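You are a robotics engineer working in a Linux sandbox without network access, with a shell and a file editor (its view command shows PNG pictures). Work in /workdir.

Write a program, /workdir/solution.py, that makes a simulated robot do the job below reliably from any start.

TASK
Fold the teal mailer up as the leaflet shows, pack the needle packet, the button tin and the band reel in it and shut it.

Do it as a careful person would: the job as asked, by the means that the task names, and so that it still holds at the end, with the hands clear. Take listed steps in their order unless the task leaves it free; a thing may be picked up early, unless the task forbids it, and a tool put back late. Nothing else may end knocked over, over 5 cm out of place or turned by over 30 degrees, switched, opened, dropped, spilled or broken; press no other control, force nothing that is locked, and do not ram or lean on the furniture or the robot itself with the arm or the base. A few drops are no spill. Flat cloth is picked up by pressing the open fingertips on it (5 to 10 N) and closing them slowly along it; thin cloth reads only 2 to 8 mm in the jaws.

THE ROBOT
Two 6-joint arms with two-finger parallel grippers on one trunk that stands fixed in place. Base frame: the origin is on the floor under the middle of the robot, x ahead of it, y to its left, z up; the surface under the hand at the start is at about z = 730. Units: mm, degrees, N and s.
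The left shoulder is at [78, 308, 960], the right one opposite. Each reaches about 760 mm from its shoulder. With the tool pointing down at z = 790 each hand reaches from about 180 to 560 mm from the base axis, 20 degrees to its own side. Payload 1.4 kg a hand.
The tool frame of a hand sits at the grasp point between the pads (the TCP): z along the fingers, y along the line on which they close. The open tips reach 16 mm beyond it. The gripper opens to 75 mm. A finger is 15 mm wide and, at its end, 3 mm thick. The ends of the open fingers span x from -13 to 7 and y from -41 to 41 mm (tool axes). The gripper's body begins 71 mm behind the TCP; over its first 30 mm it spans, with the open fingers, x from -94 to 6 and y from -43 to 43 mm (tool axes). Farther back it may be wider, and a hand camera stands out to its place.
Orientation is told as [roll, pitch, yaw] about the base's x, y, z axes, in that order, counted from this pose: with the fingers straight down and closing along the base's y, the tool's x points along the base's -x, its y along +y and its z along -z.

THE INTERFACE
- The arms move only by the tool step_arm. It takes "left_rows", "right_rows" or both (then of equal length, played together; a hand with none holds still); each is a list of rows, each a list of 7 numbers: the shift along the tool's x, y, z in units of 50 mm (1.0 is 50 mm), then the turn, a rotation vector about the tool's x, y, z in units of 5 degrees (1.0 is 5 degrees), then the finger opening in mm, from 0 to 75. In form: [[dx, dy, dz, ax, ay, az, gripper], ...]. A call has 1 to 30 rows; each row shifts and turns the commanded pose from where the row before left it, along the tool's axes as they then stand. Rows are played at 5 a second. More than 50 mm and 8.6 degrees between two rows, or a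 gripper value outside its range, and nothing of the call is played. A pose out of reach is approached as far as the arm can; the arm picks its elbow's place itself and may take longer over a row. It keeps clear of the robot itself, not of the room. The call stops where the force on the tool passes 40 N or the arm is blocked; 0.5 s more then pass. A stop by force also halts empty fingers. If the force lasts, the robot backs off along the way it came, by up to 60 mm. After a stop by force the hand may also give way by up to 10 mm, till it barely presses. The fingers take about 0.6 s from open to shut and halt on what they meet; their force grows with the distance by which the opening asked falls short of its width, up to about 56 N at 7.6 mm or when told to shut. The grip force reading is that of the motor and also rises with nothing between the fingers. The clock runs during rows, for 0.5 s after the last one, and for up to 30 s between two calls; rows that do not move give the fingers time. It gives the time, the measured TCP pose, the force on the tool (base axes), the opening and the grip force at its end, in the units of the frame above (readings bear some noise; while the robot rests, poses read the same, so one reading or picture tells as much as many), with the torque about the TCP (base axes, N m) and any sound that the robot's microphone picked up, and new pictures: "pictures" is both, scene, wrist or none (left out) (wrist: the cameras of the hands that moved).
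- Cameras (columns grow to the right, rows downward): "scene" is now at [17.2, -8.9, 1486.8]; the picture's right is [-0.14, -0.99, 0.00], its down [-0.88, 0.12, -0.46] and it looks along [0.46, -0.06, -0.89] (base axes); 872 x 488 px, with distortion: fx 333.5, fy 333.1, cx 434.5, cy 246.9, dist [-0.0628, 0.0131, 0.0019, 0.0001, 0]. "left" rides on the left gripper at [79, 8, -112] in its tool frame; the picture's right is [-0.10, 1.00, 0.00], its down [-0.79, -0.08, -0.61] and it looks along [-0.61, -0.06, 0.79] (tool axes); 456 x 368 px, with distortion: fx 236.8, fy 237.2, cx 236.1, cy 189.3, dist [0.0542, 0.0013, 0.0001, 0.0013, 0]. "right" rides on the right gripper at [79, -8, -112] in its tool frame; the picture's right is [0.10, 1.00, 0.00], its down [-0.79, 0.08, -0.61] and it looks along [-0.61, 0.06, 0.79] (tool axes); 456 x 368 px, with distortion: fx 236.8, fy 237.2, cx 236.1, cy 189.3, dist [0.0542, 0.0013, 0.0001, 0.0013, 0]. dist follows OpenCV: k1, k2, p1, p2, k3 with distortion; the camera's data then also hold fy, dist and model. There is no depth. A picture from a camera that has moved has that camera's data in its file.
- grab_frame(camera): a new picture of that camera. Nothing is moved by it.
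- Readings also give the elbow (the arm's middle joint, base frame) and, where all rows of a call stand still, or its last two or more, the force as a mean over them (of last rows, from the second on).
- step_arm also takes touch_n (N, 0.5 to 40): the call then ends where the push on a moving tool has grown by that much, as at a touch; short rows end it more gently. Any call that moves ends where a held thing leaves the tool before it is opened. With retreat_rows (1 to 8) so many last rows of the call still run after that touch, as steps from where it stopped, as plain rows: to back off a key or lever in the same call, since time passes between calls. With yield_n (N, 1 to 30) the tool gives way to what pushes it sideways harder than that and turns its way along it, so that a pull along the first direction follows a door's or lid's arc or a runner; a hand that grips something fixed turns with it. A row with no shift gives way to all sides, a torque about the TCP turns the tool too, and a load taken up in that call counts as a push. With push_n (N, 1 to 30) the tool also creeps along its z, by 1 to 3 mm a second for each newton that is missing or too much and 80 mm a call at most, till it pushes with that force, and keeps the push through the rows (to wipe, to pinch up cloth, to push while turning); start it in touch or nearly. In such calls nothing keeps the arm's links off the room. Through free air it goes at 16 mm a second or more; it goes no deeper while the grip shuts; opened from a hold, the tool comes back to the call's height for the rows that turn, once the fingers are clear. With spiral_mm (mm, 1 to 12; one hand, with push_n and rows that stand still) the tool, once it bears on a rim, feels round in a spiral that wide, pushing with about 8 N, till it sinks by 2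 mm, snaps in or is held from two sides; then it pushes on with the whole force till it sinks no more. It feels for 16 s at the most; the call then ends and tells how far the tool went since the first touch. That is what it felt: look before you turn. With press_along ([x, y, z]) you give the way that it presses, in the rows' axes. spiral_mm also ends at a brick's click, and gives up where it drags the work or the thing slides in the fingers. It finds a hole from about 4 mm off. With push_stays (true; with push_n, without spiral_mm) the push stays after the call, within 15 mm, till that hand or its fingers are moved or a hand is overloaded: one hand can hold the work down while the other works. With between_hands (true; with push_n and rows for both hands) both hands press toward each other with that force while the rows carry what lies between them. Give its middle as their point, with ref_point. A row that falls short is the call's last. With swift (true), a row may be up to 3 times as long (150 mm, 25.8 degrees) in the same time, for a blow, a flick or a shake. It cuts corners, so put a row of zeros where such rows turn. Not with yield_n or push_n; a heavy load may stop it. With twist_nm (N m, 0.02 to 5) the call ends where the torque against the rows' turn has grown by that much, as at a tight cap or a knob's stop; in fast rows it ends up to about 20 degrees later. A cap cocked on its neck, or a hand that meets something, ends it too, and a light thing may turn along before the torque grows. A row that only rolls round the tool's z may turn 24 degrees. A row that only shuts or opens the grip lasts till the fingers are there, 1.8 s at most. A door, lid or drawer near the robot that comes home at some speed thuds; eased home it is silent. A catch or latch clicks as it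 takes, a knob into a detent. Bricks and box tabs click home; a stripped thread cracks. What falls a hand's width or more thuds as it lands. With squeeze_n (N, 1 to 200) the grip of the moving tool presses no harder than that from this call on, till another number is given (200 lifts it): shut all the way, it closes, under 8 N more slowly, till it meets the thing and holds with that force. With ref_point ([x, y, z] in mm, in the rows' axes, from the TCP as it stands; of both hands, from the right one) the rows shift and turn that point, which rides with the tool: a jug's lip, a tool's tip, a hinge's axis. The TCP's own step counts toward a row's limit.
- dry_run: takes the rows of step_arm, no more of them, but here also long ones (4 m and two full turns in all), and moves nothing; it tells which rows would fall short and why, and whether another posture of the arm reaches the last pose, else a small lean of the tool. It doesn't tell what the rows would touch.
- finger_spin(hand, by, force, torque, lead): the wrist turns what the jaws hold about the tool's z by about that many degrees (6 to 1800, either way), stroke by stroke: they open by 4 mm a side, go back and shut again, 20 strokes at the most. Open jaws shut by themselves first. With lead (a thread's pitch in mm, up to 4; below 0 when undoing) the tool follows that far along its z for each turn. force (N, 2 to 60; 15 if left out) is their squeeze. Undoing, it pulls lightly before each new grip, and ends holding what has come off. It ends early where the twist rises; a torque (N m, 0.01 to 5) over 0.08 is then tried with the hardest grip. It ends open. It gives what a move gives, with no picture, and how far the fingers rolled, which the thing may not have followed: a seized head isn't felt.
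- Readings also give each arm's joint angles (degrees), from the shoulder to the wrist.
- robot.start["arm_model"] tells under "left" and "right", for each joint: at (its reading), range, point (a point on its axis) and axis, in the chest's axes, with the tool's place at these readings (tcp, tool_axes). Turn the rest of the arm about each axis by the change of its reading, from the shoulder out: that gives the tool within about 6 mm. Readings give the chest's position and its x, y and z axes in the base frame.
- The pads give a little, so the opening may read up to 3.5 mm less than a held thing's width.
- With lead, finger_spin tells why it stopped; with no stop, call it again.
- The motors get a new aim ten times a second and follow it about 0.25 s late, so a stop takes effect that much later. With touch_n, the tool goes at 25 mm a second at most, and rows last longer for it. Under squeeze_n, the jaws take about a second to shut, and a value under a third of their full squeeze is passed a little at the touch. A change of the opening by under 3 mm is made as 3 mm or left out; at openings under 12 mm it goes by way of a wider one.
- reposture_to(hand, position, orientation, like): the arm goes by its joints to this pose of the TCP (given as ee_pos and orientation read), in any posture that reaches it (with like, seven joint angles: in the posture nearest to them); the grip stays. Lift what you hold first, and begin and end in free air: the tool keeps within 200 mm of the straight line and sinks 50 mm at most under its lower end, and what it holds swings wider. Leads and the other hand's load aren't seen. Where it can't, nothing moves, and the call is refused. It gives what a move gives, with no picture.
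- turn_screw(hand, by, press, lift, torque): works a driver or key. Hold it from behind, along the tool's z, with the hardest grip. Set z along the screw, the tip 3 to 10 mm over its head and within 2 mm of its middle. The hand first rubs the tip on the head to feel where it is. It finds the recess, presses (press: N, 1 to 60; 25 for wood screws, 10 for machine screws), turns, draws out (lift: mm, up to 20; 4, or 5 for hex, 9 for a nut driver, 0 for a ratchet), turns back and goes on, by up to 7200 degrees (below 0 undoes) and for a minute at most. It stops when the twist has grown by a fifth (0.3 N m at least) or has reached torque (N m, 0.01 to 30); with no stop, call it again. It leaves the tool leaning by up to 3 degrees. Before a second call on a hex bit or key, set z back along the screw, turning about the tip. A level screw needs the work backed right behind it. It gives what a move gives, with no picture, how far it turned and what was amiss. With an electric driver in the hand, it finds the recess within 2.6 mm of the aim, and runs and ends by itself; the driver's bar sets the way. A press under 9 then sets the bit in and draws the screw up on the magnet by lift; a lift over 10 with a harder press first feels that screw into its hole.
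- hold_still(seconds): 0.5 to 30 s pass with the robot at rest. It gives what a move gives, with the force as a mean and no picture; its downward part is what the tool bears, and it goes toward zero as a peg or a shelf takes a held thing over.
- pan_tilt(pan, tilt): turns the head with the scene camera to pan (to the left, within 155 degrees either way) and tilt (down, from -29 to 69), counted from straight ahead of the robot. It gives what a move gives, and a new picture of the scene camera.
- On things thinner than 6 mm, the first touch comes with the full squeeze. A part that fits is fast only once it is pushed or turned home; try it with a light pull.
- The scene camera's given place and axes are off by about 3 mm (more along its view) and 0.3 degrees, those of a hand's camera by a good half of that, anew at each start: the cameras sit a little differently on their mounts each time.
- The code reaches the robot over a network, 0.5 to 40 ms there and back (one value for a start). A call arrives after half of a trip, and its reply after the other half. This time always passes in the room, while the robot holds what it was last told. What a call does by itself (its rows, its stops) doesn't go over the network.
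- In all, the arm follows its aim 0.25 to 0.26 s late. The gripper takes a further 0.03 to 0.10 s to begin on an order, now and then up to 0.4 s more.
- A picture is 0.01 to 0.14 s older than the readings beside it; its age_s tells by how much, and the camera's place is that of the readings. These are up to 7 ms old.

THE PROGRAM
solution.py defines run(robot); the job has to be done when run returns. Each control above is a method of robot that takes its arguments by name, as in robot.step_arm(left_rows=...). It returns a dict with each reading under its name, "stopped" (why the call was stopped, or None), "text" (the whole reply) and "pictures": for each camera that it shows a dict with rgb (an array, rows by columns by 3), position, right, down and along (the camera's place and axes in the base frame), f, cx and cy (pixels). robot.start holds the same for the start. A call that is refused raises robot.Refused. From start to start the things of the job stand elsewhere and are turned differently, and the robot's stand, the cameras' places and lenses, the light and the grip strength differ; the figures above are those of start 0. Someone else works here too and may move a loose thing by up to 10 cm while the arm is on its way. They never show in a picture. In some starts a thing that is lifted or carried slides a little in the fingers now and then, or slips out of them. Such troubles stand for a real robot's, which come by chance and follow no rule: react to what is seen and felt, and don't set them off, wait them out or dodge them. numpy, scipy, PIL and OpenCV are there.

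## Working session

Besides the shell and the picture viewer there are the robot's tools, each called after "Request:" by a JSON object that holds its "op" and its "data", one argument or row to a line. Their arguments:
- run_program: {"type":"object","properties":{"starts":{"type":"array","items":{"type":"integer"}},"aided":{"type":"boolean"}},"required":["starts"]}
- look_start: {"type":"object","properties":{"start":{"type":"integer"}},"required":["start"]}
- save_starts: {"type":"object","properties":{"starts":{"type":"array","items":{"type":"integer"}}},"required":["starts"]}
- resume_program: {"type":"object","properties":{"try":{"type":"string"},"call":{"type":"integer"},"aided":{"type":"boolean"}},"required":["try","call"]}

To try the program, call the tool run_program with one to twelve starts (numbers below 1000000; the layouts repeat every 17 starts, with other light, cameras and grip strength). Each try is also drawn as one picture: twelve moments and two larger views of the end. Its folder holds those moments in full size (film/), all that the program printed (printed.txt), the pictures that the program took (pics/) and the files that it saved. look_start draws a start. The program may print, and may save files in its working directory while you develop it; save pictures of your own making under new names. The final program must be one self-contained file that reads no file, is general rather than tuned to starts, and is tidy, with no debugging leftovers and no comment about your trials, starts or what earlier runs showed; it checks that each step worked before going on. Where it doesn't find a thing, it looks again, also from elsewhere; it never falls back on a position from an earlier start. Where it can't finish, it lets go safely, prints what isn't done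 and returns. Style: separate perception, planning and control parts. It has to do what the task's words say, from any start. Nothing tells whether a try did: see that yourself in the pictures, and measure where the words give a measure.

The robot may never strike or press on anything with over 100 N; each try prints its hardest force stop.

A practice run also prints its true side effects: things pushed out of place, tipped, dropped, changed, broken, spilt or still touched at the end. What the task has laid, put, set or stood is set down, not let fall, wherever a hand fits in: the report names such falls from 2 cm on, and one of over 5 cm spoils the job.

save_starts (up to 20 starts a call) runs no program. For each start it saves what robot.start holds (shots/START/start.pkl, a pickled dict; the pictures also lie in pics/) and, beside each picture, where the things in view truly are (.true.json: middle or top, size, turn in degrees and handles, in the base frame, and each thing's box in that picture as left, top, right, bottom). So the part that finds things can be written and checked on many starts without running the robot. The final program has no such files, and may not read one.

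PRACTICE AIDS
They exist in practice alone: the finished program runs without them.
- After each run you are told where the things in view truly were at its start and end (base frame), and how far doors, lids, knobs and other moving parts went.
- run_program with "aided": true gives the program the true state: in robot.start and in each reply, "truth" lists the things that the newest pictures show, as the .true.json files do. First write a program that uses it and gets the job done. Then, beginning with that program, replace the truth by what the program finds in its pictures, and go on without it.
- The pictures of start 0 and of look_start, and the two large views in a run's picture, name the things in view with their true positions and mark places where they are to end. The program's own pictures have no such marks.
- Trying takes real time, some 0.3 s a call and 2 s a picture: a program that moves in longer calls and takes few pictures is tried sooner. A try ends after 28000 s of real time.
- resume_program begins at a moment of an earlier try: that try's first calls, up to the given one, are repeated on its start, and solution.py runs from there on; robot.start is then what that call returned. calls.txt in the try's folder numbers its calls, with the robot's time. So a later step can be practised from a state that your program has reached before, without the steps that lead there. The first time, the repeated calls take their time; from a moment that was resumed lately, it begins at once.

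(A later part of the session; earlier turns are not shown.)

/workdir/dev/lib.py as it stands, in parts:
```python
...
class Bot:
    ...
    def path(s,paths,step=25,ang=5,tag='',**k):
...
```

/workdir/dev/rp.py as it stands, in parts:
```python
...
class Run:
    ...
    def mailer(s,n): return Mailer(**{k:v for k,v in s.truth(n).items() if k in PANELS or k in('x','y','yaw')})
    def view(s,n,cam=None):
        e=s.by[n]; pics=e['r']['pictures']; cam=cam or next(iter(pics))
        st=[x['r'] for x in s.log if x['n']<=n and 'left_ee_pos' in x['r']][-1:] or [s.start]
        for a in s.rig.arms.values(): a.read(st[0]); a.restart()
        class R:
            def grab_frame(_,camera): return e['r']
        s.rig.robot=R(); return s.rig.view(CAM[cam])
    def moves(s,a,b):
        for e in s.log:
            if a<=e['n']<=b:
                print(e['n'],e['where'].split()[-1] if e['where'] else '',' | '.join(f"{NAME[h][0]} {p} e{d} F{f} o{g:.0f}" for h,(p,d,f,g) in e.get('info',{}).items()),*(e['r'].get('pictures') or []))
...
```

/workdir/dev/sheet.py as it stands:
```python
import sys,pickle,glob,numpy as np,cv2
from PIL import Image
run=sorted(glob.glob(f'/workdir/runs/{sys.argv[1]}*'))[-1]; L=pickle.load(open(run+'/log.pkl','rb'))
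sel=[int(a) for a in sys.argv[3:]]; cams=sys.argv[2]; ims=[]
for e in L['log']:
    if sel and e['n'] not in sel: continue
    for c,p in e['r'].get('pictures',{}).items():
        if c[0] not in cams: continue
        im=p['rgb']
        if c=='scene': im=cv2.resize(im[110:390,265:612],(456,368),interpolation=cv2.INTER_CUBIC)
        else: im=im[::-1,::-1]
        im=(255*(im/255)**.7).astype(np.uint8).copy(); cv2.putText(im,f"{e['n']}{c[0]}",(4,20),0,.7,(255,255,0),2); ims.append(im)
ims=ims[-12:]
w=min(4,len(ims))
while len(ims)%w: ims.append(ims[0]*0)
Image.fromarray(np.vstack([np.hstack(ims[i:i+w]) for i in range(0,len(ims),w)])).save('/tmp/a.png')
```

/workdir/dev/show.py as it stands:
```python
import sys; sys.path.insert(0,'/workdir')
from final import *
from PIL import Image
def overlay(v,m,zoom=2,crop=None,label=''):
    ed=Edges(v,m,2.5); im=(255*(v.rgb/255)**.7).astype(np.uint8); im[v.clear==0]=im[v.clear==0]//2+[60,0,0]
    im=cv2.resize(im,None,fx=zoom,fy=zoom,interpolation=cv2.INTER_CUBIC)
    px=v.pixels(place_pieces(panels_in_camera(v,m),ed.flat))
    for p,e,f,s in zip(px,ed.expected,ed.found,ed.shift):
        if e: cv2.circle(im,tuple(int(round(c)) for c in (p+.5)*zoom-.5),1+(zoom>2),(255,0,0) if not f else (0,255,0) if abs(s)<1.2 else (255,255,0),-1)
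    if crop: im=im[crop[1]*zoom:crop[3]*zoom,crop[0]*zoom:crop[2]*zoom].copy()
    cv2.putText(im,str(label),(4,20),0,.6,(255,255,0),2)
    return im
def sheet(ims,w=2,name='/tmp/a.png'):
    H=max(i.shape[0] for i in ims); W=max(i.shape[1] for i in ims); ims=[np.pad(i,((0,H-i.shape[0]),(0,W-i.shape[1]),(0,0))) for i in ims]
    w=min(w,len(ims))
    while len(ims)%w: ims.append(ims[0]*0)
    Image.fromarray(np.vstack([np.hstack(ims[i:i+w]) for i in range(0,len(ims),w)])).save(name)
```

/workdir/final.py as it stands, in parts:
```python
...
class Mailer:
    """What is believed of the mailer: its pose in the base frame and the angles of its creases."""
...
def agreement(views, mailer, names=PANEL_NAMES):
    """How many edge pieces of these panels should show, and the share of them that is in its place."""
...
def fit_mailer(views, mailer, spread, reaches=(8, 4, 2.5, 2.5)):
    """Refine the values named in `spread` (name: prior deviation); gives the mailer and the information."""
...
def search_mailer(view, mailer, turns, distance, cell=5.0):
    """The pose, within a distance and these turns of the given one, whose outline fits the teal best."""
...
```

```bash
cd /workdir && sed -n 14,120p runs/076_start21/out.txt | cut -c1-220
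```

```text
== 2 fold the back wall up from #99 t=227
#100 back_wall (336,-11,-118) d(0,-1,-0) B=0/-0 lbe=-0/0 rbe=-0/0
#103 approach (336,-11,-118) d(0,-1,-0) 
#107 work_under_edge (336,-11,-118) d(-0,-1,-0) 
#114 start_back_wall (336,-11,-118) d(0,-1,0) B=13/9
#119 start_back_wall (337,-12,-118) d(-0,-1,0) B=16/16
#122 approach (337,-11,-118) d(-0,-0,0) 
#128 finish_back_wall (337,-12,-118) d(-0,-1,0) B=75/75 L=2/1
#146 finish_back_wall (334,-10,-119) d(0,-0,0) B=87/88 L=1/0 lbe=-14/-14 rbe=-17/-14
== 3 fold the front wall up from #146 t=330
#147 front_wall (334,-10,-119) d(-0,-0,0) F=1/0 B=87/88 L=1/0 lfe=0/1 rfe=-2/0
#150 approach (334,-10,-119) d(-0,-0,0) B=87/88 L=1/0
#155 raise_front_wall (437,1,-90) d(-0,-1,-0) B=78/79
#164 raise_front_wall (435,2,-91) d(-1,-2,-0) F=17/16 B=84/84
#174 raise_front_wall (436,3,-92) d(0,-1,-1) F=43/42 B=84/84
#177 approach (436,3,-92) d(0,-1,-1) 
#197 raise_front_wall (440,3,-92) d(0,-1,-0) F=86/86 B=84/84 lfe=-11/-11 rfe=-11/-11
== 4 fold the left front ear in from #197 t=423
#201 inspect (440,3,-92) d(-0,-1,-0) F=87/86 B=84/84 lfe=-11/-11
#203 approach (440,3,-92) d(-0,-1,-0) 
#208 hold_front_wall (413,-0,-90) d(0,-1,-0) B=83/82
#228 inspect (414,-0,-90) d(-0,-1,-0) F=87/86 B=82/82 lfe=90/87
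== 5 fold the right front ear in from #228 t=480
#232 inspect (413,0,-90) d(-1,-1,-0) F=87/86 B=82/82 rfe=-10/-11
#234 approach (414,0,-90) d(-0,-1,-0) 
#238 hold_front_wall (412,0,-90) d(1,-1,-0) B=81/81
#258 inspect (412,-0,-90) d(1,-1,0) F=87/87 B=81/81 rfe=89/86
== 6 fold the left back ear in from #258 t=535
#262 inspect (412,-0,-90) d(1,-1,0) F=88/87 B=81/81 lbe=-12/-14
#264 approach (412,-0,-90) d(1,-1,-0) B=81/81
#268 hold_lid (405,-0,-91) d(0,-1,-1) B=85/84
#286 inspect (404,0,-90) d(0,-1,-0) F=88/86 B=85/84 lbe=87/86
== 7 fold the right back ear in from #286 t=586
#290 inspect (404,0,-90) d(0,-1,-0) F=88/86 B=85/84 rbe=-14/-14
#292 approach (405,0,-90) d(1,-1,-0) B=85/84
#296 hold_lid (401,0,-90) d(1,-1,-0) B=86/85
#314 inspect (400,1,-91) d(0,-1,-1) F=88/86 B=84/84 rbe=86/85
== 8 roll the left side wall over from #314 t=636
#318 inspect (400,1,-90) d(0,-1,-0) F=88/86 B=84/84 lo=0/0 lt=0/-0 li=-1/0
#320 approach (401,1,-91) d(1,-1,-1) B=84/84
#324 hold_lid (397,2,-91) d(0,-1,0) B=90/89
#356 inspect (397,2,-90) d(-0,-1,-0) F=86/71 B=89/88 lfe=90/34 lo=2/0 lt=-2/-0 li=-2/0
#358 approach (397,2,-90) d(-0,-1,0) F=86/71 B=89/88 lfe=90/34
#362 hold_lid (396,3,-90) d(-1,-1,-0) F=86/71 B=90/90 lfe=90/34
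#377 STOP stopped in row 5 (left hand): the held thing left the tool; the commanded pose is now the measured one <lambda>:2080 roll_flap:1637 latch_flap:1650
#377 NOTE stopped in row 5 (left hand) the held thing left the tool; the commanded pose is now the measured one
#381 STOP stopped in row 7 (left hand): the held thing left the tool; the commanded pose is now the measured one <lambda>:2080 roll_flap:1637 latch_flap:1650
#381 NOTE stopped in row 7 (left hand) the held thing left the tool; the commanded pose is now the measured one
#385 STOP stopped in row 6 (left hand): the held thing left the tool; the commanded pose is now the measured one <lambda>:2080 roll_flap:1637 latch_flap:1650
#385 NOTE stopped in row 6 (left hand) the held thing left the tool; the commanded pose is now the measured one
#389 STOP stopped in row 7 (left hand): the held thing left the tool; the commanded pose is now the measured one <lambda>:2080 roll_flap:1637 latch_flap:1650
#389 NOTE stopped in row 7 (left hand) the held thing left the tool; the commanded pose is now the measured one
#398 inspect (388,3,-90) d(-1,-1,0) F=86/68 B=88/87 lfe=90/69 lo=50/49 lt=31/31 li=75/74
#398 >>> the left side wall does not latch; trying again
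#407 inspect (388,3,-90) d(-1,-1,0) F=80/68 B=88/87 lfe=90/69 lo=50/49 lt=32/31 li=74/74
#409 approach (388,3,-89) d(-1,-1,1) F=80/68 B=88/87 lfe=90/69
#413 hold_lid (388,2,-90) d(6,-1,-0) F=80/68 B=91/89 lfe=90/69
#418 STOP stopped in row 12 (left hand): the held thing left the tool; the commanded pose is now the measured one <lambda>:2080 roll_flap:1637 latch_flap:1649
#418 NOTE stopped in row 12 (left hand) the held thing left the tool; the commanded pose is now the measured one
#419 STOP stopped in row 6 (left hand): the held thing left the tool; the commanded pose is now the measured one roll_flap:1637 latch_flap:1649 after_stop:1001
#419 NOTE stopped in row 6 (left hand) the held thing left the tool; the commanded pose is now the measured one
#430 STOP stopped in row 6 (left hand): the held thing left the tool; the commanded pose is now the measured one <lambda>:2080 roll_flap:1637 latch_flap:1650
#430 NOTE stopped in row 6 (left hand) the held thing left the tool; the commanded pose is now the measured one
#439 inspect (381,3,-90) d(-1,-1,0) F=71/69 B=87/86 lfe=90/69 lo=48/49 lt=68/31 li=36/74
#441 approach (380,3,-89) d(-2,-1,1) lfe=90/69 lt=68/31 li=36/74
#446 hold_front_wall (409,1,-91) d(2,-1,-1) B=86/84 lo=48/38 lt=68/31 li=36/74
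#451 approach (410,1,-90) d(1,-1,-0) F=71/84 B=85/84 lfe=90/78 lo=48/40 lt=68/31 li=36/74
#455 hold_lid (405,-1,-91) d(1,0,0) F=71/84 B=90/88 lfe=90/78 lo=48/40 lt=68/31 li=36/74
#460 STOP stopped in row 12 (left hand): the held thing left the tool; the commanded pose is now the measured one <lambda>:2080 roll_flap:1637 latch_flap:1649
#460 NOTE stopped in row 12 (left hand) the held thing left the tool; the commanded pose is now the measured one
#461 STOP stopped in row 5 (left hand): the held thing left the tool; the commanded pose is now the measured one roll_flap:1637 latch_flap:1649 after_stop:1001
#461 NOTE stopped in row 5 (left hand) the held thing left the tool; the commanded pose is now the measured one
#462 STOP stopped in row 2 (left hand): the held thing left the tool; the commanded pose is now the measured one latch_flap:1649 after_stop:1001 after_stop:1001
#462 NOTE stopped in row 2 (left hand) the held thing left the tool; the commanded pose is now the measured one
#463 STOP stopped in row 2 (left hand): the held thing left the tool; the commanded pose is now the measured one after_stop:1001 after_stop:1001 after_stop:1001
#463 NOTE stopped in row 2 (left hand) the held thing left the tool; the commanded pose is now the measured one
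#463 >>> stopped in row 2 (left hand): the held thing left the tool; the commanded pose is now the measured one; trying again
#464 STOP stopped in row 1 (left hand): the held thing left the tool; the commanded pose is now the measured one withdraw:2140
#464 NOTE stopped in row 1 (left hand) the held thing left the tool; the commanded pose is now the measured one
#473 inspect (359,-14,-86) d(0,-2,-0) F=81/80 B=80/80 lfe=90/78 lo=50/50 lt=32/31 li=75/75
#475 approach (360,-14,-86) d(1,-2,-0) lfe=90/78
#480 hold_front_wall (408,1,-91) d(1,1,-1) B=80/79
#485 approach (411,0,-90) d(2,0,-0) B=80/79 lfe=90/81
#489 hold_lid (408,-1,-91) d(2,-1,0) B=90/88 lfe=90/81
#494 STOP stopped in row 12 (left hand): the held thing left the tool; the commanded pose is now the measured one <lambda>:2080 roll_flap:1637 latch_flap:1649
#494 NOTE stopped in row 12 (left hand) the held thing left the tool; the commanded pose is now the measured one
#495 STOP stopped in row 4 (left hand): the held thing left the tool; the commanded pose is now the measured one roll_flap:1637 latch_flap:1649 after_stop:1001
#495 NOTE stopped in row 4 (left hand) the held thing left the tool; the commanded pose is now the measured one
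#499 STOP stopped in row 6 (left hand): the held thing left the tool; the commanded pose is now the measured one <lambda>:2080 roll_flap:1637 latch_flap:1649
#499 NOTE stopped in row 6 (left hand) the held thing left the tool; the commanded pose is now the measured one
#515 inspect (399,-1,-90) d(0,-2,-0) F=82/82 B=86/85 lfe=90/79 lo=50/50 lt=33/33 li=76/75
#517 approach (400,-1,-90) d(1,-2,-0) B=87/85 lfe=90/79
#521 hold_lid (398,0,-91) d(0,-1,-0) B=90/88 lfe=90/79
#526 STOP stopped in row 12 (left hand): the held thing left the tool; the commanded pose is now the measured one <lambda>:2080 roll_flap:1637 latch_flap:1649
#526 NOTE stopped in row 12 (left hand) the held thing left the tool; the commanded pose is now the measured one
#527 STOP stopped in row 2 (left hand): the held thing left the tool; the commanded pose is now the measured one roll_flap:1637 latch_flap:1649 after_stop:1001
#527 NOTE stopped in row 2 (left hand) the held thing left the tool; the commanded pose is now the measured one
#533 STOP stopped in row 1 (left hand): the held thing left the tool; the commanded pose is now the measured one <lambda>:2080 roll_flap:1637 latch_flap:1651
#533 NOTE stopped in row 1 (left hand) the held thing left the tool; the commanded pose is now the measured one
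#535 STOP stopped in row 6 (left hand): the held thing left the tool; the commanded pose is now the measured one <lambda>:2080 roll_flap:1637 latch_flap:1649
#535 NOTE stopped in row 6 (left hand) the held thing left the tool; the commanded pose is now the measured one
#539 STOP stopped in row 6 (left hand): the held thing left the tool; the commanded pose is now the measured one <lambda>:2080 roll_flap:1637 latch_flap:1649
#539 NOTE stopped in row 6 (left hand) the held thing left the tool; the commanded pose is now the measured one
#549 inspect (392,2,-90) d(0,-2,-0) F=81/81 B=86/85 lfe=90/78 lo=50/49 lt=32/33 li=75/74
#549 >>> the left side wall does not latch; giving up
Traceback (most recent call last):
  File "/workdir/dev/harness.py", line 76, in run
```

View /workdir/runs/076_start21/film.png

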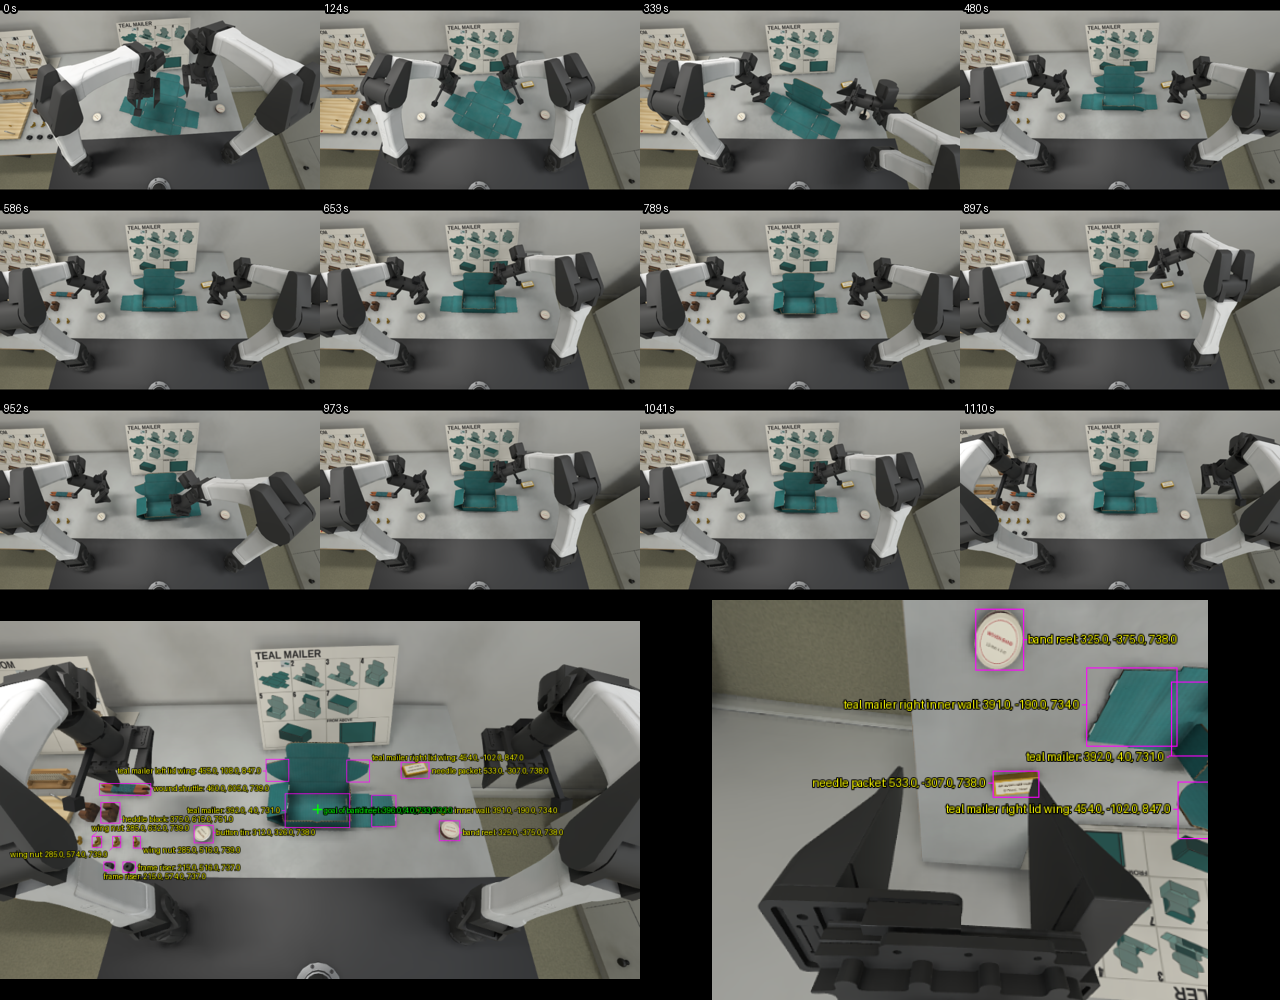

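```bash
cd /workdir && python3 dev/rp.py 076_start21 318 358; echo; python3 dev/rp.py 076_start40 327 345; ls runs/076_start21/film | head -20
```

```text
318 look:1236  right
319 approach:1267 r [148.4  73.7 193.3] e[ 0.8 -0.  -2.7] F[ 0.3 -0.4  0.7] o75
320 look:1236  scene
321 hold_lid:1535 r [ 48.9  66.  137.5] e[ 0.9 -1.2 -1.4] F[-0.2  0.1 -0.4] o75
322 shut_on_card:1285 r [ 49.8  64.4 133.9] e[ 1.8 -2.8 -4.9] F[ 0.7 -0.6  0.2] o2
323 hold_lid:1537 r [ 48.5  51.5 135.8] e[ 0.5 -2.4 -3.7] F[ 0.6 -0.4 -8. ] o2
324 look:1236  scene
325 get_under_flap:1593 l [-234.6   -7.6   79. ] e[ 0.4 -2.6 -1. ] F[-0.7 -0.4  1. ] o0
326 get_under_flap:1594 l [-254.5   -7.5   43.7] e[ 0.5 -2.5 -1.3] F[-0.4 -0.3  0.5] o0
327 get_under_flap:1595 r [ 79.5  55.1 153.8] e[ 1.3 -2.3 -3.9] F[ 1.1 -1.4  0.2] o4
328 get_under_flap:1596 l [-206.2   -6.8   12.4] e[-3.2 -1.7 -3.6] F[ 1.7  0.2 -1.3] o0
329 get_under_flap:1597 r [ 46.3  54.3 145.1] e[-2.  -3.   5.6] F[ -1.8   1.2 -14.1] o2 | l [-198.9   -7.7   37.9] e[-0.5 -2.6 -2.6] F[ 0.2  0.1 -0.1] o0
330 roll_flap:1634 l [-115.8   -7.5   90.4] e[ 3.7 -2.4  3.3] F[ 0.6  0.2 -0.7] o0
331 roll_flap:1636 l [-91.4  -8.6  90. ] e[ 4.7 -3.6  3.5] F[ 0.6  0.1 -1. ] o0
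332 roll_flap:1636 l [-77.9 -22.4  70.1] e[  1.7 -17.3 -12. ] F[-1.  -1.   1.8] o20
333 roll_flap:1636 l [-94.5 -23.4  46.5] e[-23.4 -18.4 -21. ] F[-0.6 -0.5  0.8] o28
334 roll_flap:1636 l [-95.3 -19.4  44.7] e[-28.5 -14.4 -16. ] F[-0.5 -1.4  2.1] o33
335 roll_flap:1636 l [-77.4  -7.   45. ] e[-14.8  -2.   -3.6] F[-0.2 -0.5  1.1] o36
336 roll_flap:1636 l [-64.2   5.8  42. ] e[ 0.8 10.9  8.1] F[ 0.2 -0.1 -0.2] o36
337 latch_flap:1646 l [-72.9   4.3  22. ] e[3.7 9.4 7. ] F[ 0.2 -0.3 -1.8] o36
338 latch_flap:1649 l [-89.6  -7.9  36.4] e[ 0.5 -2.9 -1.6] F[-0.4 -0.4  0.7] o10
339 latch_flap:1650 l [-103.2  -27.5    6.1] e[-13.1 -22.5 -15.9] F[-0.2 -0.2 -3.3] o10
340 latch_flap:1651 l [-97.8 -15.5   6. ] e[ -7.7 -10.5   0. ] F[ 0.9  2.9 -3.2] o10
341 latch_flap:1649 l [-91.2  -5.8  38.2] e[-1.1 -0.7  0.3] F[-0.2 -0.9  0.8] o9
342 latch_flap:1650 l [-104.7  -29.5    6.4] e[-14.7 -24.5 -15.6] F[-0.2 -0.2 -3.2] o9
343 latch_flap:1651 l [-100.5  -15.3    6.2] e[-10.5 -10.2  -0.2] F[ 1.2  2.4 -3.1] o9
344 latch_flap:1649 l [-90.4  -5.2  36.9] e[-0.3 -0.1 -1. ] F[-0.6 -1.9  2.1] o8
345 latch_flap:1650 l [-104.7  -29.7    6. ] e[-14.6 -24.7 -16. ] F[-0.2 -0.2 -3.4] o8
346 latch_flap:1651 l [-103.7  -23.2    5.6] e[-13.6 -18.1  -0.3] F[ 1.9  5.7 -7. ] o8
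347 latch_flap:1649 l [-89.7  -5.6  39.2] e[ 0.4 -0.5  1.2] F[-0.2 -0.1 -0.2] o8
348 latch_flap:1650 l [-103.5  -28.5    6. ] e[-13.4 -23.5 -16. ] F[-0.   0.7 -4.4] o8
349 latch_flap:1651 l [-97.  -14.8   6.4] e[-6.9 -9.8  0.5] F[ 0.9  2.9 -3.9] o8
350 latch_flap:1656 l [-91.2 -38.5  94.7] e[-1.7 -3.4 -0.3] F[-0.2 -0.5  0.7] o36
351 let_go_of_card:1292 r [ 45.5  56.2 144.8] e[-2.8 -1.1  5.4] F[-1.1  1.  -3.1] o2
352 let_go_of_card:1293 r [149.8  55.6 194. ] e[ 1.9 -1.7 -3. ] F[ 0.2 -0.7  0.2] o42
353 stand_by:1502 l [-251.3  -26.6  134.4] e[-1.3 -1.6 -0.5] F[ 0.3  0.1 -0. ] o75 | r [250.6 -25.2 134. ] e[ 0.6 -0.1 -1. ] F[-0.1 -0.1 -0.7] o75
354 look:1236  scene
355 look:1236  left
356 look:1236  right
357 approach:1267 r [148.3  56.2 194.5] e[ 0.7 -1.5 -2.5] F[ 0.9 -1.   0.9] o75
358 look:1236  scene

327 look:1236  right
328 approach:1267 r [146.8  68.7 196.6] e[-0.8  0.9  0.1] F[ 0.5 -0.2  0.7] o74
329 look:1236  scene
330 hold_lid:1535 r [ 46.7  64.5 140.6] e[-1.3  1.   1.5] F[-0.3  0.5 -0.1] o74
331 shut_on_card:1285 r [ 47.2  62.6 136.4] e[-0.8 -0.9 -2.8] F[0.3 0.2 0.7] o2
332 hold_lid:1537 r [ 48.5  54.  138.2] e[ 0.5  0.  -1.3] F[ 0.3 -0.3 -7.6] o2
333 look:1236  scene
334 get_under_flap:1593 l [-236.5   -2.    77.9] e[-1.5  3.1 -2.1] F[ 0.3 -0.4 -0. ] o0
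335 get_under_flap:1594 l [-254.7   -2.1   44.8] e[ 0.3  2.9 -0.2] F[-0.5 -0.4  0.6] o0
336 get_under_flap:1595 r [ 76.8  58.8 156.1] e[ 0.6  1.5 -2.1] F[ 0.7 -0.8  1.2] o2
337 get_under_flap:1596 l [-203.2   -3.5   15.3] e[-0.2  1.6 -0.7] F[-0.4 -0.3  0.8] o0
338 get_under_flap:1597 r [ 46.8  60.1 138.1] e[ 0.7  2.8 -1.3] F[ -0.7   0.2 -10.1] o2 | l [-199.5   -5.8   36.7] e[-1.1 -0.8 -3.8] F[-0.4 -0.7  0.9] o0
339 roll_flap:1634 l [-116.8   -2.4   90.6] e[2.8 2.7 3.6] F[ 0.5 -0.1  0.7] o0
340 roll_flap:1636 l [-91.6  -3.9  86.4] e[ 4.5  1.1 -0.1] F[-0.2 -0.7  0.9] o0
341 roll_flap:1636 l [-79.4  -5.9  83.8] e[ 0.2 -0.8  1.7] F[ 3.7  0.9 -5.3] o21
342 roll_flap:1636 l [-75.3  -5.7  66.5] e[-4.3 -0.6 -0.9] F[-0.7 -0.1 -5.5] o28
343 roll_flap:1636 l [-73.7  -5.3  59.9] e[-7.  -0.2 -0.7] F[-1.4  0.6 -6.9] o34
344 roll_flap:1636 l [-72.3  -6.2  42.8] e[-9.8 -1.1 -5.9] F[-2.4 -1.8 -1.1] o37
345 roll_flap:1636 l [-71.   -4.6  31.6] e[-6.1  0.4 -2.3] F[-1.5 -1.4 -0.2] o34
00_0s.png
01_124s.png
02_339s.png
03_480s.png
04_586s.png
05_653s.png
06_789s.png
07_897s.png
08_952s.png
09_973s.png
10_1041s.png
11_1110s.png
```

```bash
cd /workdir && sed -n 21,90p runs/076_start58/out.txt | cut -c1-220; python3 dev/rp.py 076_start58 464 516
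```

```text
== 3 fold the front wall up from #151 t=327
#152 front_wall (341,-13,-120) d(2,-1,0) F=2/0 B=84/85 L=2/-0 lfe=-0/1 rfe=-3/0
#155 approach (341,-13,-120) d(2,-1,0) B=84/85 L=2/-0
#160 raise_front_wall (435,-1,-90) d(2,-1,-0) B=77/78
#169 raise_front_wall (436,1,-90) d(2,-2,-0) F=14/14 B=81/81
#179 raise_front_wall (439,1,-92) d(3,-1,0) F=44/43 B=81/81
#182 approach (439,2,-92) d(3,-0,0) 
#202 raise_front_wall (444,2,-93) d(4,-1,0) F=85/86 B=81/81 lfe=-10/-10 rfe=-10/-10
#208 approach (444,2,-92) d(4,-1,1) 
#230 raise_front_wall (445,2,-93) d(5,-1,0) F=90/91 B=81/81 lfe=-25/-26 rfe=-25/-26
== 4 fold the left front ear in from #230 t=476
#234 inspect (442,2,-93) d(2,-1,0) F=92/91 B=81/81 lfe=-27/-26
#236 approach (444,2,-92) d(4,-1,1) 
#241 hold_front_wall (409,-1,-90) d(3,-1,-0) B=81/80
#261 inspect (408,-1,-90) d(2,-1,-0) F=91/91 B=80/80 lfe=89/87
== 5 fold the right front ear in from #261 t=532
#265 inspect (407,-1,-90) d(1,-1,0) F=90/91 B=80/80 rfe=-24/-26
#267 approach (409,-1,-90) d(3,-1,-0) 
#271 hold_front_wall (410,-0,-90) d(4,-0,-0) B=80/80
#291 inspect (408,-1,-90) d(2,-1,-0) F=92/90 B=80/80 rfe=92/87
== 6 fold the left back ear in from #291 t=586
#295 inspect (408,-1,-90) d(2,-1,-0) F=92/90 B=80/80 lbe=-5/-8
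#297 approach (409,-1,-90) d(3,-1,-0) B=80/80
#301 hold_lid (408,-1,-91) d(4,-1,-1) B=86/84
#318 inspect (405,-1,-90) d(2,-1,0) F=91/90 B=86/84 lbe=95/86
== 7 fold the right back ear in from #318 t=636
#322 inspect (406,-1,-90) d(3,-1,0) F=91/90 B=85/84 lbe=95/86 rbe=-8/-8
#324 approach (407,-1,-90) d(4,-1,-0) B=86/84 lbe=95/86
#328 hold_lid (407,-1,-90) d(4,0,0) B=86/84 lbe=95/86
#345 inspect (404,-1,-90) d(2,-1,0) F=91/90 B=86/84 lbe=95/86 rbe=88/85
== 8 roll the left side wall over from #345 t=685
#349 inspect (404,-1,-90) d(2,-1,0) F=92/90 B=85/84 lbe=95/86 lo=2/0 lt=-2/-0 li=-2/0
#351 approach (404,-1,-90) d(2,-1,0) B=86/84 lbe=95/86
#355 hold_lid (401,-1,-90) d(3,-0,0) B=90/89 lbe=95/86
#369 STOP stopped in row 10 (left hand): the held thing left the tool; the commanded pose is now the measured one <lambda>:2080 roll_flap:1637 latch_flap:1649
#369 NOTE stopped in row 10 (left hand) the held thing left the tool; the commanded pose is now the measured one
#371 NOTE heard click, click
#379 inspect (399,-2,-90) d(3,-2,0) F=88/88 B=89/88 lo=90/90 lt=94/82 li=83/97
== 9 roll the right side wall over from #379 t=745
#383 inspect (399,-1,-90) d(3,-1,0) F=88/88 B=89/88 ro=1/1 rt=1/1 ri=0/1
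#385 approach (400,-0,-90) d(4,-0,-0) B=89/88
#389 hold_lid (400,0,-91) d(4,-1,-1) B=90/88
#404 NOTE heard click, click
#412 inspect (395,-2,-90) d(2,-2,-0) F=90/89 B=90/89 ro=90/90 rt=66/84 ri=79/96
== 10 pack the needle packet, the button tin and the band reel from #412 t=806
#414 take_stock (397,-1,-90) d(4,-1,-0) things packet[441.  15.   8.] tin[-318.  -83.    8.] reel[ 413. -123.    8.] 
#424 pack (397,-1,-90) d(4,-1,-0) 
#431 take_stock (398,-2,-90) d(4,-1,-0) things packet[ 2. -6. 11.] tin[-319.  -84.    8.] reel[ 413. -124.    8.] 
#441 pack (398,-2,-90) d(4,-1,-0) 
#448 take_stock (398,-2,-90) d(4,-1,0) things packet[ 3. -6. 11.] tin[-39.  11.  11.] reel[ 412. -126.    8.] 
#458 pack (399,-2,-90) d(5,-1,-0) 
#465 take_stock (398,-2,-90) d(4,-1,-0) things packet[ 3. -6. 11.] tin[-39.  11.  11.] reel[47. 12. 11.] 
== 11 fold the tuck flap from #466 t=906
#470 inspect (396,-2,-90) d(2,-1,-0) L=0/-1 T=-2/0
#472 approach (399,-2,-90) d(5,-1,-0) B=90/89
#474 >>> the left hand did not get hold of the card; trying again
#486 inspect (394,58,-65) d(1,-2,-0) L=1/-1 T=-4/-1
#488 approach (400,36,-66) d(4,-0,-1) 
#490 approach (400,35,-66) d(4,-1,-1) 
#495 hold_front_wall (411,1,-90) d(4,-1,0) B=92/90
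#500 approach (412,1,-90) d(4,-0,-0) B=92/90
#502 >>> the left hand did not get hold of the card; trying again
#514 inspect (404,72,-65) d(1,-1,-0) L=-1/1 T=-3/-1
#516 approach (377,14,-47) d(4,-0,0) 
#516 >>> the mailer has been moved; giving up
Traceback (most recent call last):
  File "/workdir/dev/harness.py", line 76, in run
    snap(i); Pr(f'== {i} {name} from #{tap.n} t={tap.t:.0f}'); F.attempt(job.rig,stage,*([tries] if tries else [])); snap(i+1)
                                                               ~~~~~~~~~^^^^^^^^^^^^^^^^^^^^^^^^^^^^^^^^^^^^^^^^^^^
  File "/workdir/final.py", line 2165, in attempt
464 go_home:1261 l [-403.7  -58.4  230.8] e[-2.1  0.2  0.8] F[ 0.1 -0.1 -0.1] o74 | r [398.9 -61.8 234.3] e[ 0.4 -3.3  4.3] F[-0.6  0.5 -1.4] o74
465 look:1236  scene
466 find_things:1980  scene
467 stand_by:1502 l [-250.4  -25.6  132.8] e[-0.4 -0.5 -2.2] F[ 0.2  0.3 -0.4] o74 | r [254.8 -28.3 134.5] e[ 4.8 -3.3 -0.5] F[-1.   0.3  0.8] o74
468 look:1236  scene
469 look:1236  left
470 look:1236  right
471 approach:1267 l [-158.1   54.9  146. ] e[-1.3  0.4 -1.7] F[ 0.8  0.2 -0.7] o74
472 look:1236  scene
473 hold_lid:1535 l [-60.5  52.8 112.5] e[-0.5 -0.3 -0. ] F[ 0.4 -0.2 -1.3] o74
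474 shut_on_card:1285 l [-60.4  51.6 110.3] e[-0.4 -1.5 -2.1] F[-0.  -0.2 -0.4] o33
475 withdraw:2140 l [-60.4  51.6 110.4] e[-0.4 -1.4 -2.1] F[-0.  -0.2 -0.4] o33 | r [253.5 -28.1 133.3] e[ 3.5 -3.4 -1.7] F[-0.3 -0.   2. ] o74
476 put_back:1863 l [-179.4  -11.6  112.3] e[10.6 13.4 22.3] F[-2.  -1.3 -5. ] o32
477 set_down:1855 l [-181.    -0.2   87.2] e[ 9.  24.9 79.6] F[  8.6   6.  -21.5] o32
478 set_down:1856 l [-188.7  -24.1  111.8] e[1.3 1.  1.8] F[ 0.3  0.5 -1.3] o74
479 withdraw:2144 l [-188.8  -24.1  111.8] e[1.2 1.  1.8] F[ 0.4  0.5 -1.3] o74 | r [253.  -28.1 132.9] e[ 3.  -3.4 -2. ] F[-0.  -0.1  2.5] o74
480 withdraw:2150 l [-187.9  -24.8  171.1] e[2.1 0.4 1.1] F[-0.5  0.2 -0.6] o74
481 withdraw:2150 r [296.7 -40.6 206.9] e[ 1.4 -3.9 -0.1] F[0.1 0.1 2.6] o74
482 go_home:1261 l [-401.6  -60.6  227.8] e[-0.3  0.7 -2.2] F[-0.  -0.1  0.9] o74 | r [398.4 -59.2 232.1] e[-0.2 -3.   2.1] F[-0.6  0.3  0.4] o74
483 stand_by:1502 l [-250.9  -24.8  133. ] e[-0.9  0.2 -2. ] F[ 0.1 -0.  -0.1] o74 | r [253.6 -28.  133.2] e[ 3.6 -3.  -1.8] F[-0.3 -0.1  1.8] o74
484 look:1236  scene
485 look:1236  left
486 look:1236  right
487 approach:1267 l [-71.1 -57.8  97.1] e[-1.   0.2  1.1] F[ 0.4  0.1 -1.1] o40
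488 look:1236  scene
489 approach:1267 l [-71.4 -57.6  94.9] e[-1.4  0.5 -1.1] F[-0.1  0.1 -0.2] o40
490 look:1236  scene
491 hold_front_wall:1515 l [-36.9 -57.6  25. ] e[-1.9 -0.6 -1. ] F[ 0.1  0.2 -0.7] o40
492 shut_on_card:1285 l [-35.7 -56.9  24.5] e[-0.5  0.1 -1.4] F[-0.7  0.   0.7] o2
493 slide_held:1434 l [-20.4 -42.   25.6] e[-1.9 -0.6 -2.3] F[-0.4 -0.   1.2] o2
494 hold_front_wall:1519 l [-35.9 -55.1  25.7] e[-0.8 -0.  -0.3] F[ 0.4  0.2 -9.1] o2
495 look:1236  scene
496 let_go_of_card:1292 l [-34.4 -55.3  25.3] e[-0.4 -1.4 -0.6] F[ 0.6  0.5 -1.6] o2
497 let_go_of_card:1293 l [-68.3 -54.7  95.9] e[0.7 2.1 0. ] F[ 0.1 -0.1 -0.4] o36
498 stand_by:1502 l [-249.1  -23.5  133.5] e[ 0.9  1.5 -1.5] F[-0.7 -0.6  1.5] o75 | r [252.8 -29.3 132.8] e[ 2.8 -4.2 -2.2] F[ 0.2 -0.3  2.7] o74
499 approach:1267 l [-158.4   48.7  145.8] e[-1.6  1.7 -1.7] F[ 1.   0.6 -0.7] o75
500 look:1236  scene
501 hold_lid:1535 l [-60.6  47.3 111.9] e[-0.6 -1.1 -0.4] F[ 0.8  0.5 -0.9] o75
502 shut_on_card:1285 l [-60.6  47.  110.8] e[-0.6 -1.4 -1.5] F[ 0.2 -0.2 -0.8] o33
503 withdraw:2140 l [-60.5  46.9 110.8] e[-0.5 -1.3 -1.5] F[ 0.4  0.1 -0.8] o33 | r [252.4 -27.4 133. ] e[ 2.6 -3.9 -2. ] F[ 0.1 -0.3  2.6] o74
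504 put_back:1863 l [-180.3  -12.2  111.8] e[ 9.7 12.8 21.8] F[-1.6 -0.8 -4.8] o32
505 set_down:1855 l [-183.4    0.2   86.6] e[ 6.6 25.3 79. ] F[  9.1   6.6 -21.1] o32
506 set_down:1856 l [-187.9  -22.3  110.9] e[2.1 2.8 0.9] F[-0.7 -0.5 -0.5] o75
507 withdraw:2144 l [-188.   -22.2  110.9] e[2.  2.9 0.9] F[-0.7 -0.6 -0.4] o75 | r [252.  -26.8 133.1] e[ 2.2 -3.3 -1.8] F[ 0.2 -0.3  2.4] o74
508 withdraw:2150 l [-188.8  -23.5  170.1] e[1.2 1.7 0.2] F[-0.6 -0.6 -0.1] o75
509 withdraw:2150 r [296.1 -38.7 206.9] e[ 0.9 -3.4 -0.1] F[ 0.3 -0.1  3.3] o74
510 go_home:1261 l [-400.   -72.   228.4] e[-1.4  2.7 -1.6] F[ 0.  -0.2 -0.1] o75 | r [402.  -72.6 232.4] e[ 0.6 -3.7  2.4] F[-0.6  0.3  0.7] o74
511 stand_by:1502 l [-250.7  -24.3  133.4] e[-0.7  0.8 -1.6] F[ 0.3  0.2 -0.4] o75 | r [252.6 -28.5 134.3] e[ 2.6 -3.5 -0.7] F[-0.5  0.4  1. ] o74
512 look:1236  scene
513 look:1236  left
514 look:1236  right
515 approach:1267 l [-67.4 -51.9  98.6] e[2.6 6.1 2.6] F[ 0.5 -0.4 -2.1] o40
516 look:1236  scene
```

```bash
cd /workdir && python3 dev/sheet.py 076_start58 s 465 468 472 481 485 489 496 500 509 515; echo ok
```

```text
ok
```

View /tmp/a.png

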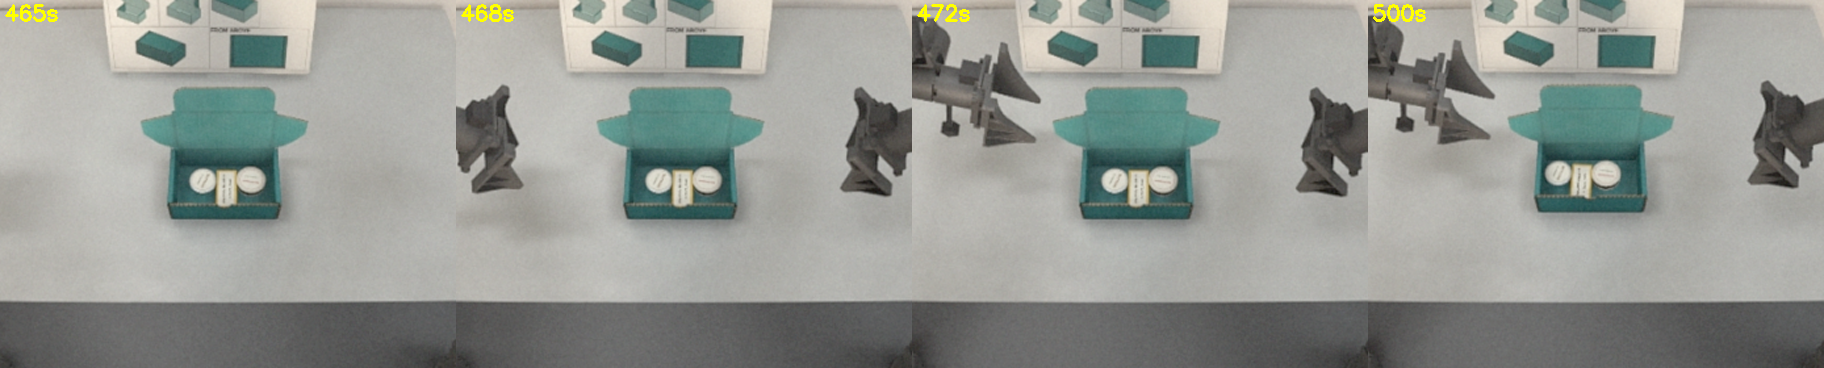

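```bash
cd /workdir && python3 dev/rp.py 076_start40 455 460; python3 dev/rp.py 076_start113 464 469; python3 - <<'E'
import sys; sys.path.insert(0,'dev')
from rp import *
r=Run('076_start58')
for n in (473,474,475,501,502):
    e=r.by[n]['r']; print(n,{k:v for k,v in e.items() if k.startswith('left') or k in('time','stopped','heard')})
r=Run('076_start40')
for n in (458,459):
    e=r.by[n]['r']; print(n,{k:v for k,v in e.items() if k.startswith('left') or k in('time','stopped','heard')})
E
```

```text
455 look:1236  right
456 approach:1267 l [-159.5   52.4  142.4] e[-2.7 -2.3 -5.4] F[-0.2 -0.6  1.7] o75
457 look:1236  scene
458 hold_lid:1535 l [-62.8  50.5 109.7] e[-2.8 -4.  -2.7] F[0.7 0.6 1.2] o75
459 shut_on_card:1285 l [-63.5  49.8 107.1] e[-3.4 -4.7 -5.4] F[0.9 0.9 1.2] o2
460 hold_lid:1537 l [-64.6  51.2 107.5] e[-4.6 -2.8 -4.9] F[ 1.9  1.2 -7.2] o2
464 look:1236  right
465 approach:1267 l [-159.6   53.5  143.6] e[-2.8 -2.9 -4.1] F[-0.4 -0.7  1.9] o75
466 look:1236  scene
467 hold_lid:1535 l [-62.9  53.8 108.8] e[-2.9 -1.  -3.7] F[0.9 0.3 0.3] o75
468 shut_on_card:1285 l [-63.7  53.  105.8] e[-3.7 -1.7 -6.6] F[0.6 0.1 1. ] o2
469 hold_lid:1537 l [-63.2  54.1 106.7] e[-3.2  0.2 -5.8] F[ 0.3 -0.2 -7. ] o2
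473 {'stopped': None, 'time': 916.1, 'left_ee_pos': [452.1, 73.5, 846.0], 'left_orientation': [-8.8, -70.5, -82.1], 'left_wrist_force': [-0.5, 0.5, 1.8], 'left_moment': [-0.05, 0.01, 0.0], 'left_opening': 74.5, 'left_grasp_force': 0.0, 'left_joint angles': [11.9, 37.2, 0.0, 106.6, 8.9, 21.8, -57.7], 'left_elbow': [236.0, 263.0, 1170.1], "left joints allow a turn about the tool's z of": [60.0, -180.0]}
474 {'stopped': None, 'time': 917.3, 'left_ee_pos': [450.9, 73.4, 844.2], 'left_orientation': [-9.2, -70.0, -81.7], 'left_wrist_force': [1.0, 0.8, 1.4], 'left_moment': [0.16, 0.02, -0.06], 'left_opening': 32.9, 'left_grasp_force': 58.3, 'left_joint angles': [12.1, 37.2, 0.0, 106.7, 8.8, 22.3, -57.5], 'left_elbow': [235.8, 262.0, 1170.0], "left joints allow a turn about the tool's z of": [60.0, -180.0]}
475 {'stopped': None, 'time': 918.0, 'left_ee_pos': [450.9, 73.4, 844.2], 'left_orientation': [-9.2, -70.0, -81.7], 'left_wrist_force': [1.0, 1.0, 1.6], 'left_moment': [0.17, 0.01, -0.03], 'left_opening': 32.9, 'left_grasp_force': 58.4, 'left_joint angles': [12.1, 37.2, 0.0, 106.7, 8.8, 22.3, -57.5], 'left_elbow': [235.8, 262.0, 1170.0], "left joints allow a turn about the tool's z of": [60.0, -180.0]}
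501 {'stopped': None, 'time': 963.6, 'left_ee_pos': [459.6, 76.1, 845.4], 'left_orientation': [-1.1, -70.5, -89.7], 'left_wrist_force': [-2.3, 0.6, 2.6], 'left_moment': [-0.07, 0.03, -0.09], 'left_opening': 74.9, 'left_grasp_force': 0.0, 'left_joint angles': [11.5, 37.8, 0.0, 105.6, 9.0, 22.1, -60.1], 'left_elbow': [238.3, 263.9, 1169.1], "left joints allow a turn about the tool's z of": [50.0, -180.0]}
502 {'stopped': None, 'time': 964.7, 'left_ee_pos': [459.2, 76.1, 844.4], 'left_orientation': [-2.9, -70.4, -87.5], 'left_wrist_force': [0.2, 0.6, 1.4], 'left_moment': [-0.03, 0.02, -0.09], 'left_opening': 32.9, 'left_grasp_force': 57.9, 'left_joint angles': [11.5, 37.8, 0.0, 105.9, 8.3, 22.3, -59.1], 'left_elbow': [238.3, 263.9, 1169.1], "left joints allow a turn about the tool's z of": [60.0, -180.0]}
458 {'stopped': None, 'time': 901.3, 'left_ee_pos': [442.0, 68.4, 850.8], 'left_orientation': [16.2, -67.8, -106.7], 'left_wrist_force': [-0.3, 0.0, 1.9], 'left_moment': [-0.06, 0.05, -0.06], 'left_opening': 75.0, 'left_grasp_force': 0.0, 'left_joint angles': [13.8, 32.0, 0.0, 114.1, 1.1, 25.6, -60.9], 'left_elbow': [215.1, 262.2, 1184.0], "left joints allow a turn about the tool's z of": [50.0, -180.0]}
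459 {'stopped': None, 'time': 902.4, 'left_ee_pos': [441.3, 69.0, 848.2], 'left_orientation': [15.0, -67.8, -105.6], 'left_wrist_force': [-1.2, 0.5, 1.5], 'left_moment': [-0.02, 0.0, -0.02], 'left_opening': 2.0, 'left_grasp_force': 55.8, 'left_joint angles': [13.8, 32.4, 0.0, 114.0, 1.3, 25.6, -61.0], 'left_elbow': [216.9, 261.1, 1182.7], "left joints allow a turn about the tool's z of": [50.0, -180.0]}
```

```bash
cd /workdir && python3 - <<'E'
import sys; sys.path.insert(0,'dev')
from rp import *
r=Run('076_start76')
r.moves(0,8)
ims=[]
for n in (3,5,7):
    v=r.view(n); t=r.mailer(n)
    b=search_mailer(v,Mailer(x=400.0),range(-180,180,6),300); print(b.values)
    b=fit_mailer([v],b,{"x":20,"y":20,"yaw":10})[0]; print({k:round(x,1) for k,x in b.values.items()},agreement([v],b),agreement([v],t))
    ims.append(overlay(v,b,3,(290,120,620,400),n))
sheet(ims[:2],2)
E
sed -n 1,50p runs/076_start95/out.txt | cut -c1-200
```

```text
1 go_home:1261 l [-399.6  -60.4  231.1] e[ 0.4 -0.4  1.1] F[-0.   0.1 -0.4] o75 | r [400.7 -57.9 232. ] e[0.7 2.2 2. ] F[ 0.1  0.1 -2. ] o75
2 turn_head:895  scene
3 find_blank:1933  scene
4 turn_head:895  scene
5 find_blank:1933  scene
6 turn_head:895  scene
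7 find_blank:1933  scene
8 withdraw:2140 l [-399.6  -60.7  231. ] e[ 0.4 -0.7  1. ] F[-0.   0.  -0.2] o75 | r [401.  -57.6 232.4] e[1.1 2.4 2.4] F[ 0.1  0.  -2.2] o75
{'x': 285.0, 'y': -100.0, 'z': 730.0, 'roll': 0.0, 'pitch': 0.0, 'yaw': -84.0}
{'x': np.float64(284.4), 'y': np.float64(-102.4), 'z': 730.0, 'roll': 0.0, 'pitch': 0.0, 'yaw': np.float64(-85.1)} (362, np.float64(0.5027624309392266)) (362, np.float64(0.4116022099447514))
{'x': 285.0, 'y': -100.0, 'z': 730.0, 'roll': 0.0, 'pitch': 0.0, 'yaw': -84.0}
{'x': np.float64(283.9), 'y': np.float64(-101.3), 'z': 730.0, 'roll': 0.0, 'pitch': 0.0, 'yaw': np.float64(-85.1)} (360, np.float64(0.49444444444444446)) (360, np.float64(0.45))
{'x': 285.0, 'y': -105.0, 'z': 730.0, 'roll': 0.0, 'pitch': 0.0, 'yaw': -84.0}
{'x': np.float64(285.0), 'y': np.float64(-98.4), 'z': 730.0, 'roll': 0.0, 'pitch': 0.0, 'yaw': np.float64(-85.2)} (362, np.float64(0.4972375690607735)) (360, np.float64(0.3472222222222222))
== 0 find the mailer and calibrate the arms from #0 t=0
#44 calibrate (473,116,164) d(-3,-2,0) 
== 1 put the blank in place from #44 t=102
#46 place_blank (474,118,164) d(-2,-0,0) 
#71 place_blank (474,118,164) d(-2,-0,0) 
#73 drag (474,118,164) d(-2,-0,0) 
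#77 place_blank (431,78,188) d(-1,0,0) 
#79 drag (431,78,188) d(-1,0,0) 
#83 place_blank (399,47,210) d(-1,0,-0) 
#85 drag (399,47,210) d(-1,0,-0) 
#87 NOTE left hand out of reach, approached as far as the arm can row 15 (row 15: the arm would meet the robot's body; short by 5.0 mm and 0.0 degrees)
#87 >>> the left hand fell short; trying again
#90 NOTE left hand out of reach, approached as far as the arm can row 1 (row 1: the arm would meet the robot's body; short by 20.0 mm and 0.0 degrees)
#95 place_blank (376,13,229) d(-1,0,-0) 
#98 place_blank (376,13,229) d(-1,0,-0) 
#100 drag (376,13,229) d(-1,0,-0) 
#104 place_blank (344,4,235) d(-1,0,-1) 
#106 drag (344,5,235) d(-1,1,-1) 
#110 place_blank (344,3,236) d(-1,1,0) 
#112 drag (344,3,236) d(-1,1,0) 
#116 place_blank (344,3,236) d(-1,1,-1) 
#118 drag (344,3,236) d(-1,1,-1) 
#122 place_blank (344,2,237) d(-1,0,-0) 
#124 drag (344,2,237) d(-1,0,-0) 
#128 place_blank (343,2,237) d(-1,1,-0) 
#130 drag (343,2,237) d(-1,1,-0) 
#134 place_blank (343,2,237) d(-1,1,-0) 
#136 drag (343,2,237) d(-1,1,-0) 
#140 place_blank (342,1,237) d(-1,0,0) 
#142 drag (342,2,237) d(-1,1,0) 
#148 place_blank (342,1,237) d(-1,0,-1) 
#179 calibrate (342,1,237) d(-1,0,-1) 
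== 2 fold the back wall up from #179 t=348
#180 back_wall (343,1,237) d(0,-0,-1) B=0/-0 lbe=-0/0 rbe=0/0
#183 approach (343,1,237) d(0,-0,-1) 
#187 work_under_edge (345,-0,237) d(1,1,-1) 
#194 start_back_wall (345,-1,237) d(1,-0,-1) B=0/0
#194 >>> the finger did not get under the lid; trying again
#200 back_wall (346,-2,237) d(-0,0,-1) B=0/0 lbe=-0/0 rbe=-0/0
#203 approach (346,-2,237) d(-0,0,-1) 
#207 work_under_edge (348,-4,237) d(1,-0,-1) 
#214 start_back_wall (348,-4,237) d(1,-0,-1) B=0/0
#214 >>> the finger did not get under the lid; trying again
#220 back_wall (350,-6,237) d(1,0,0) B=0/0 lbe=-0/0 rbe=0/0
#223 approach (350,-6,237) d(1,0,0) 
#227 work_under_edge (351,-8,237) d(0,0,0) 
#234 start_back_wall (351,-8,237) d(0,-0,0) B=0/0
#234 >>> the finger did not get under the lid; giving up
Traceback (most recent call last):
  File "/workdir/dev/harness.py", line 76, in run
```

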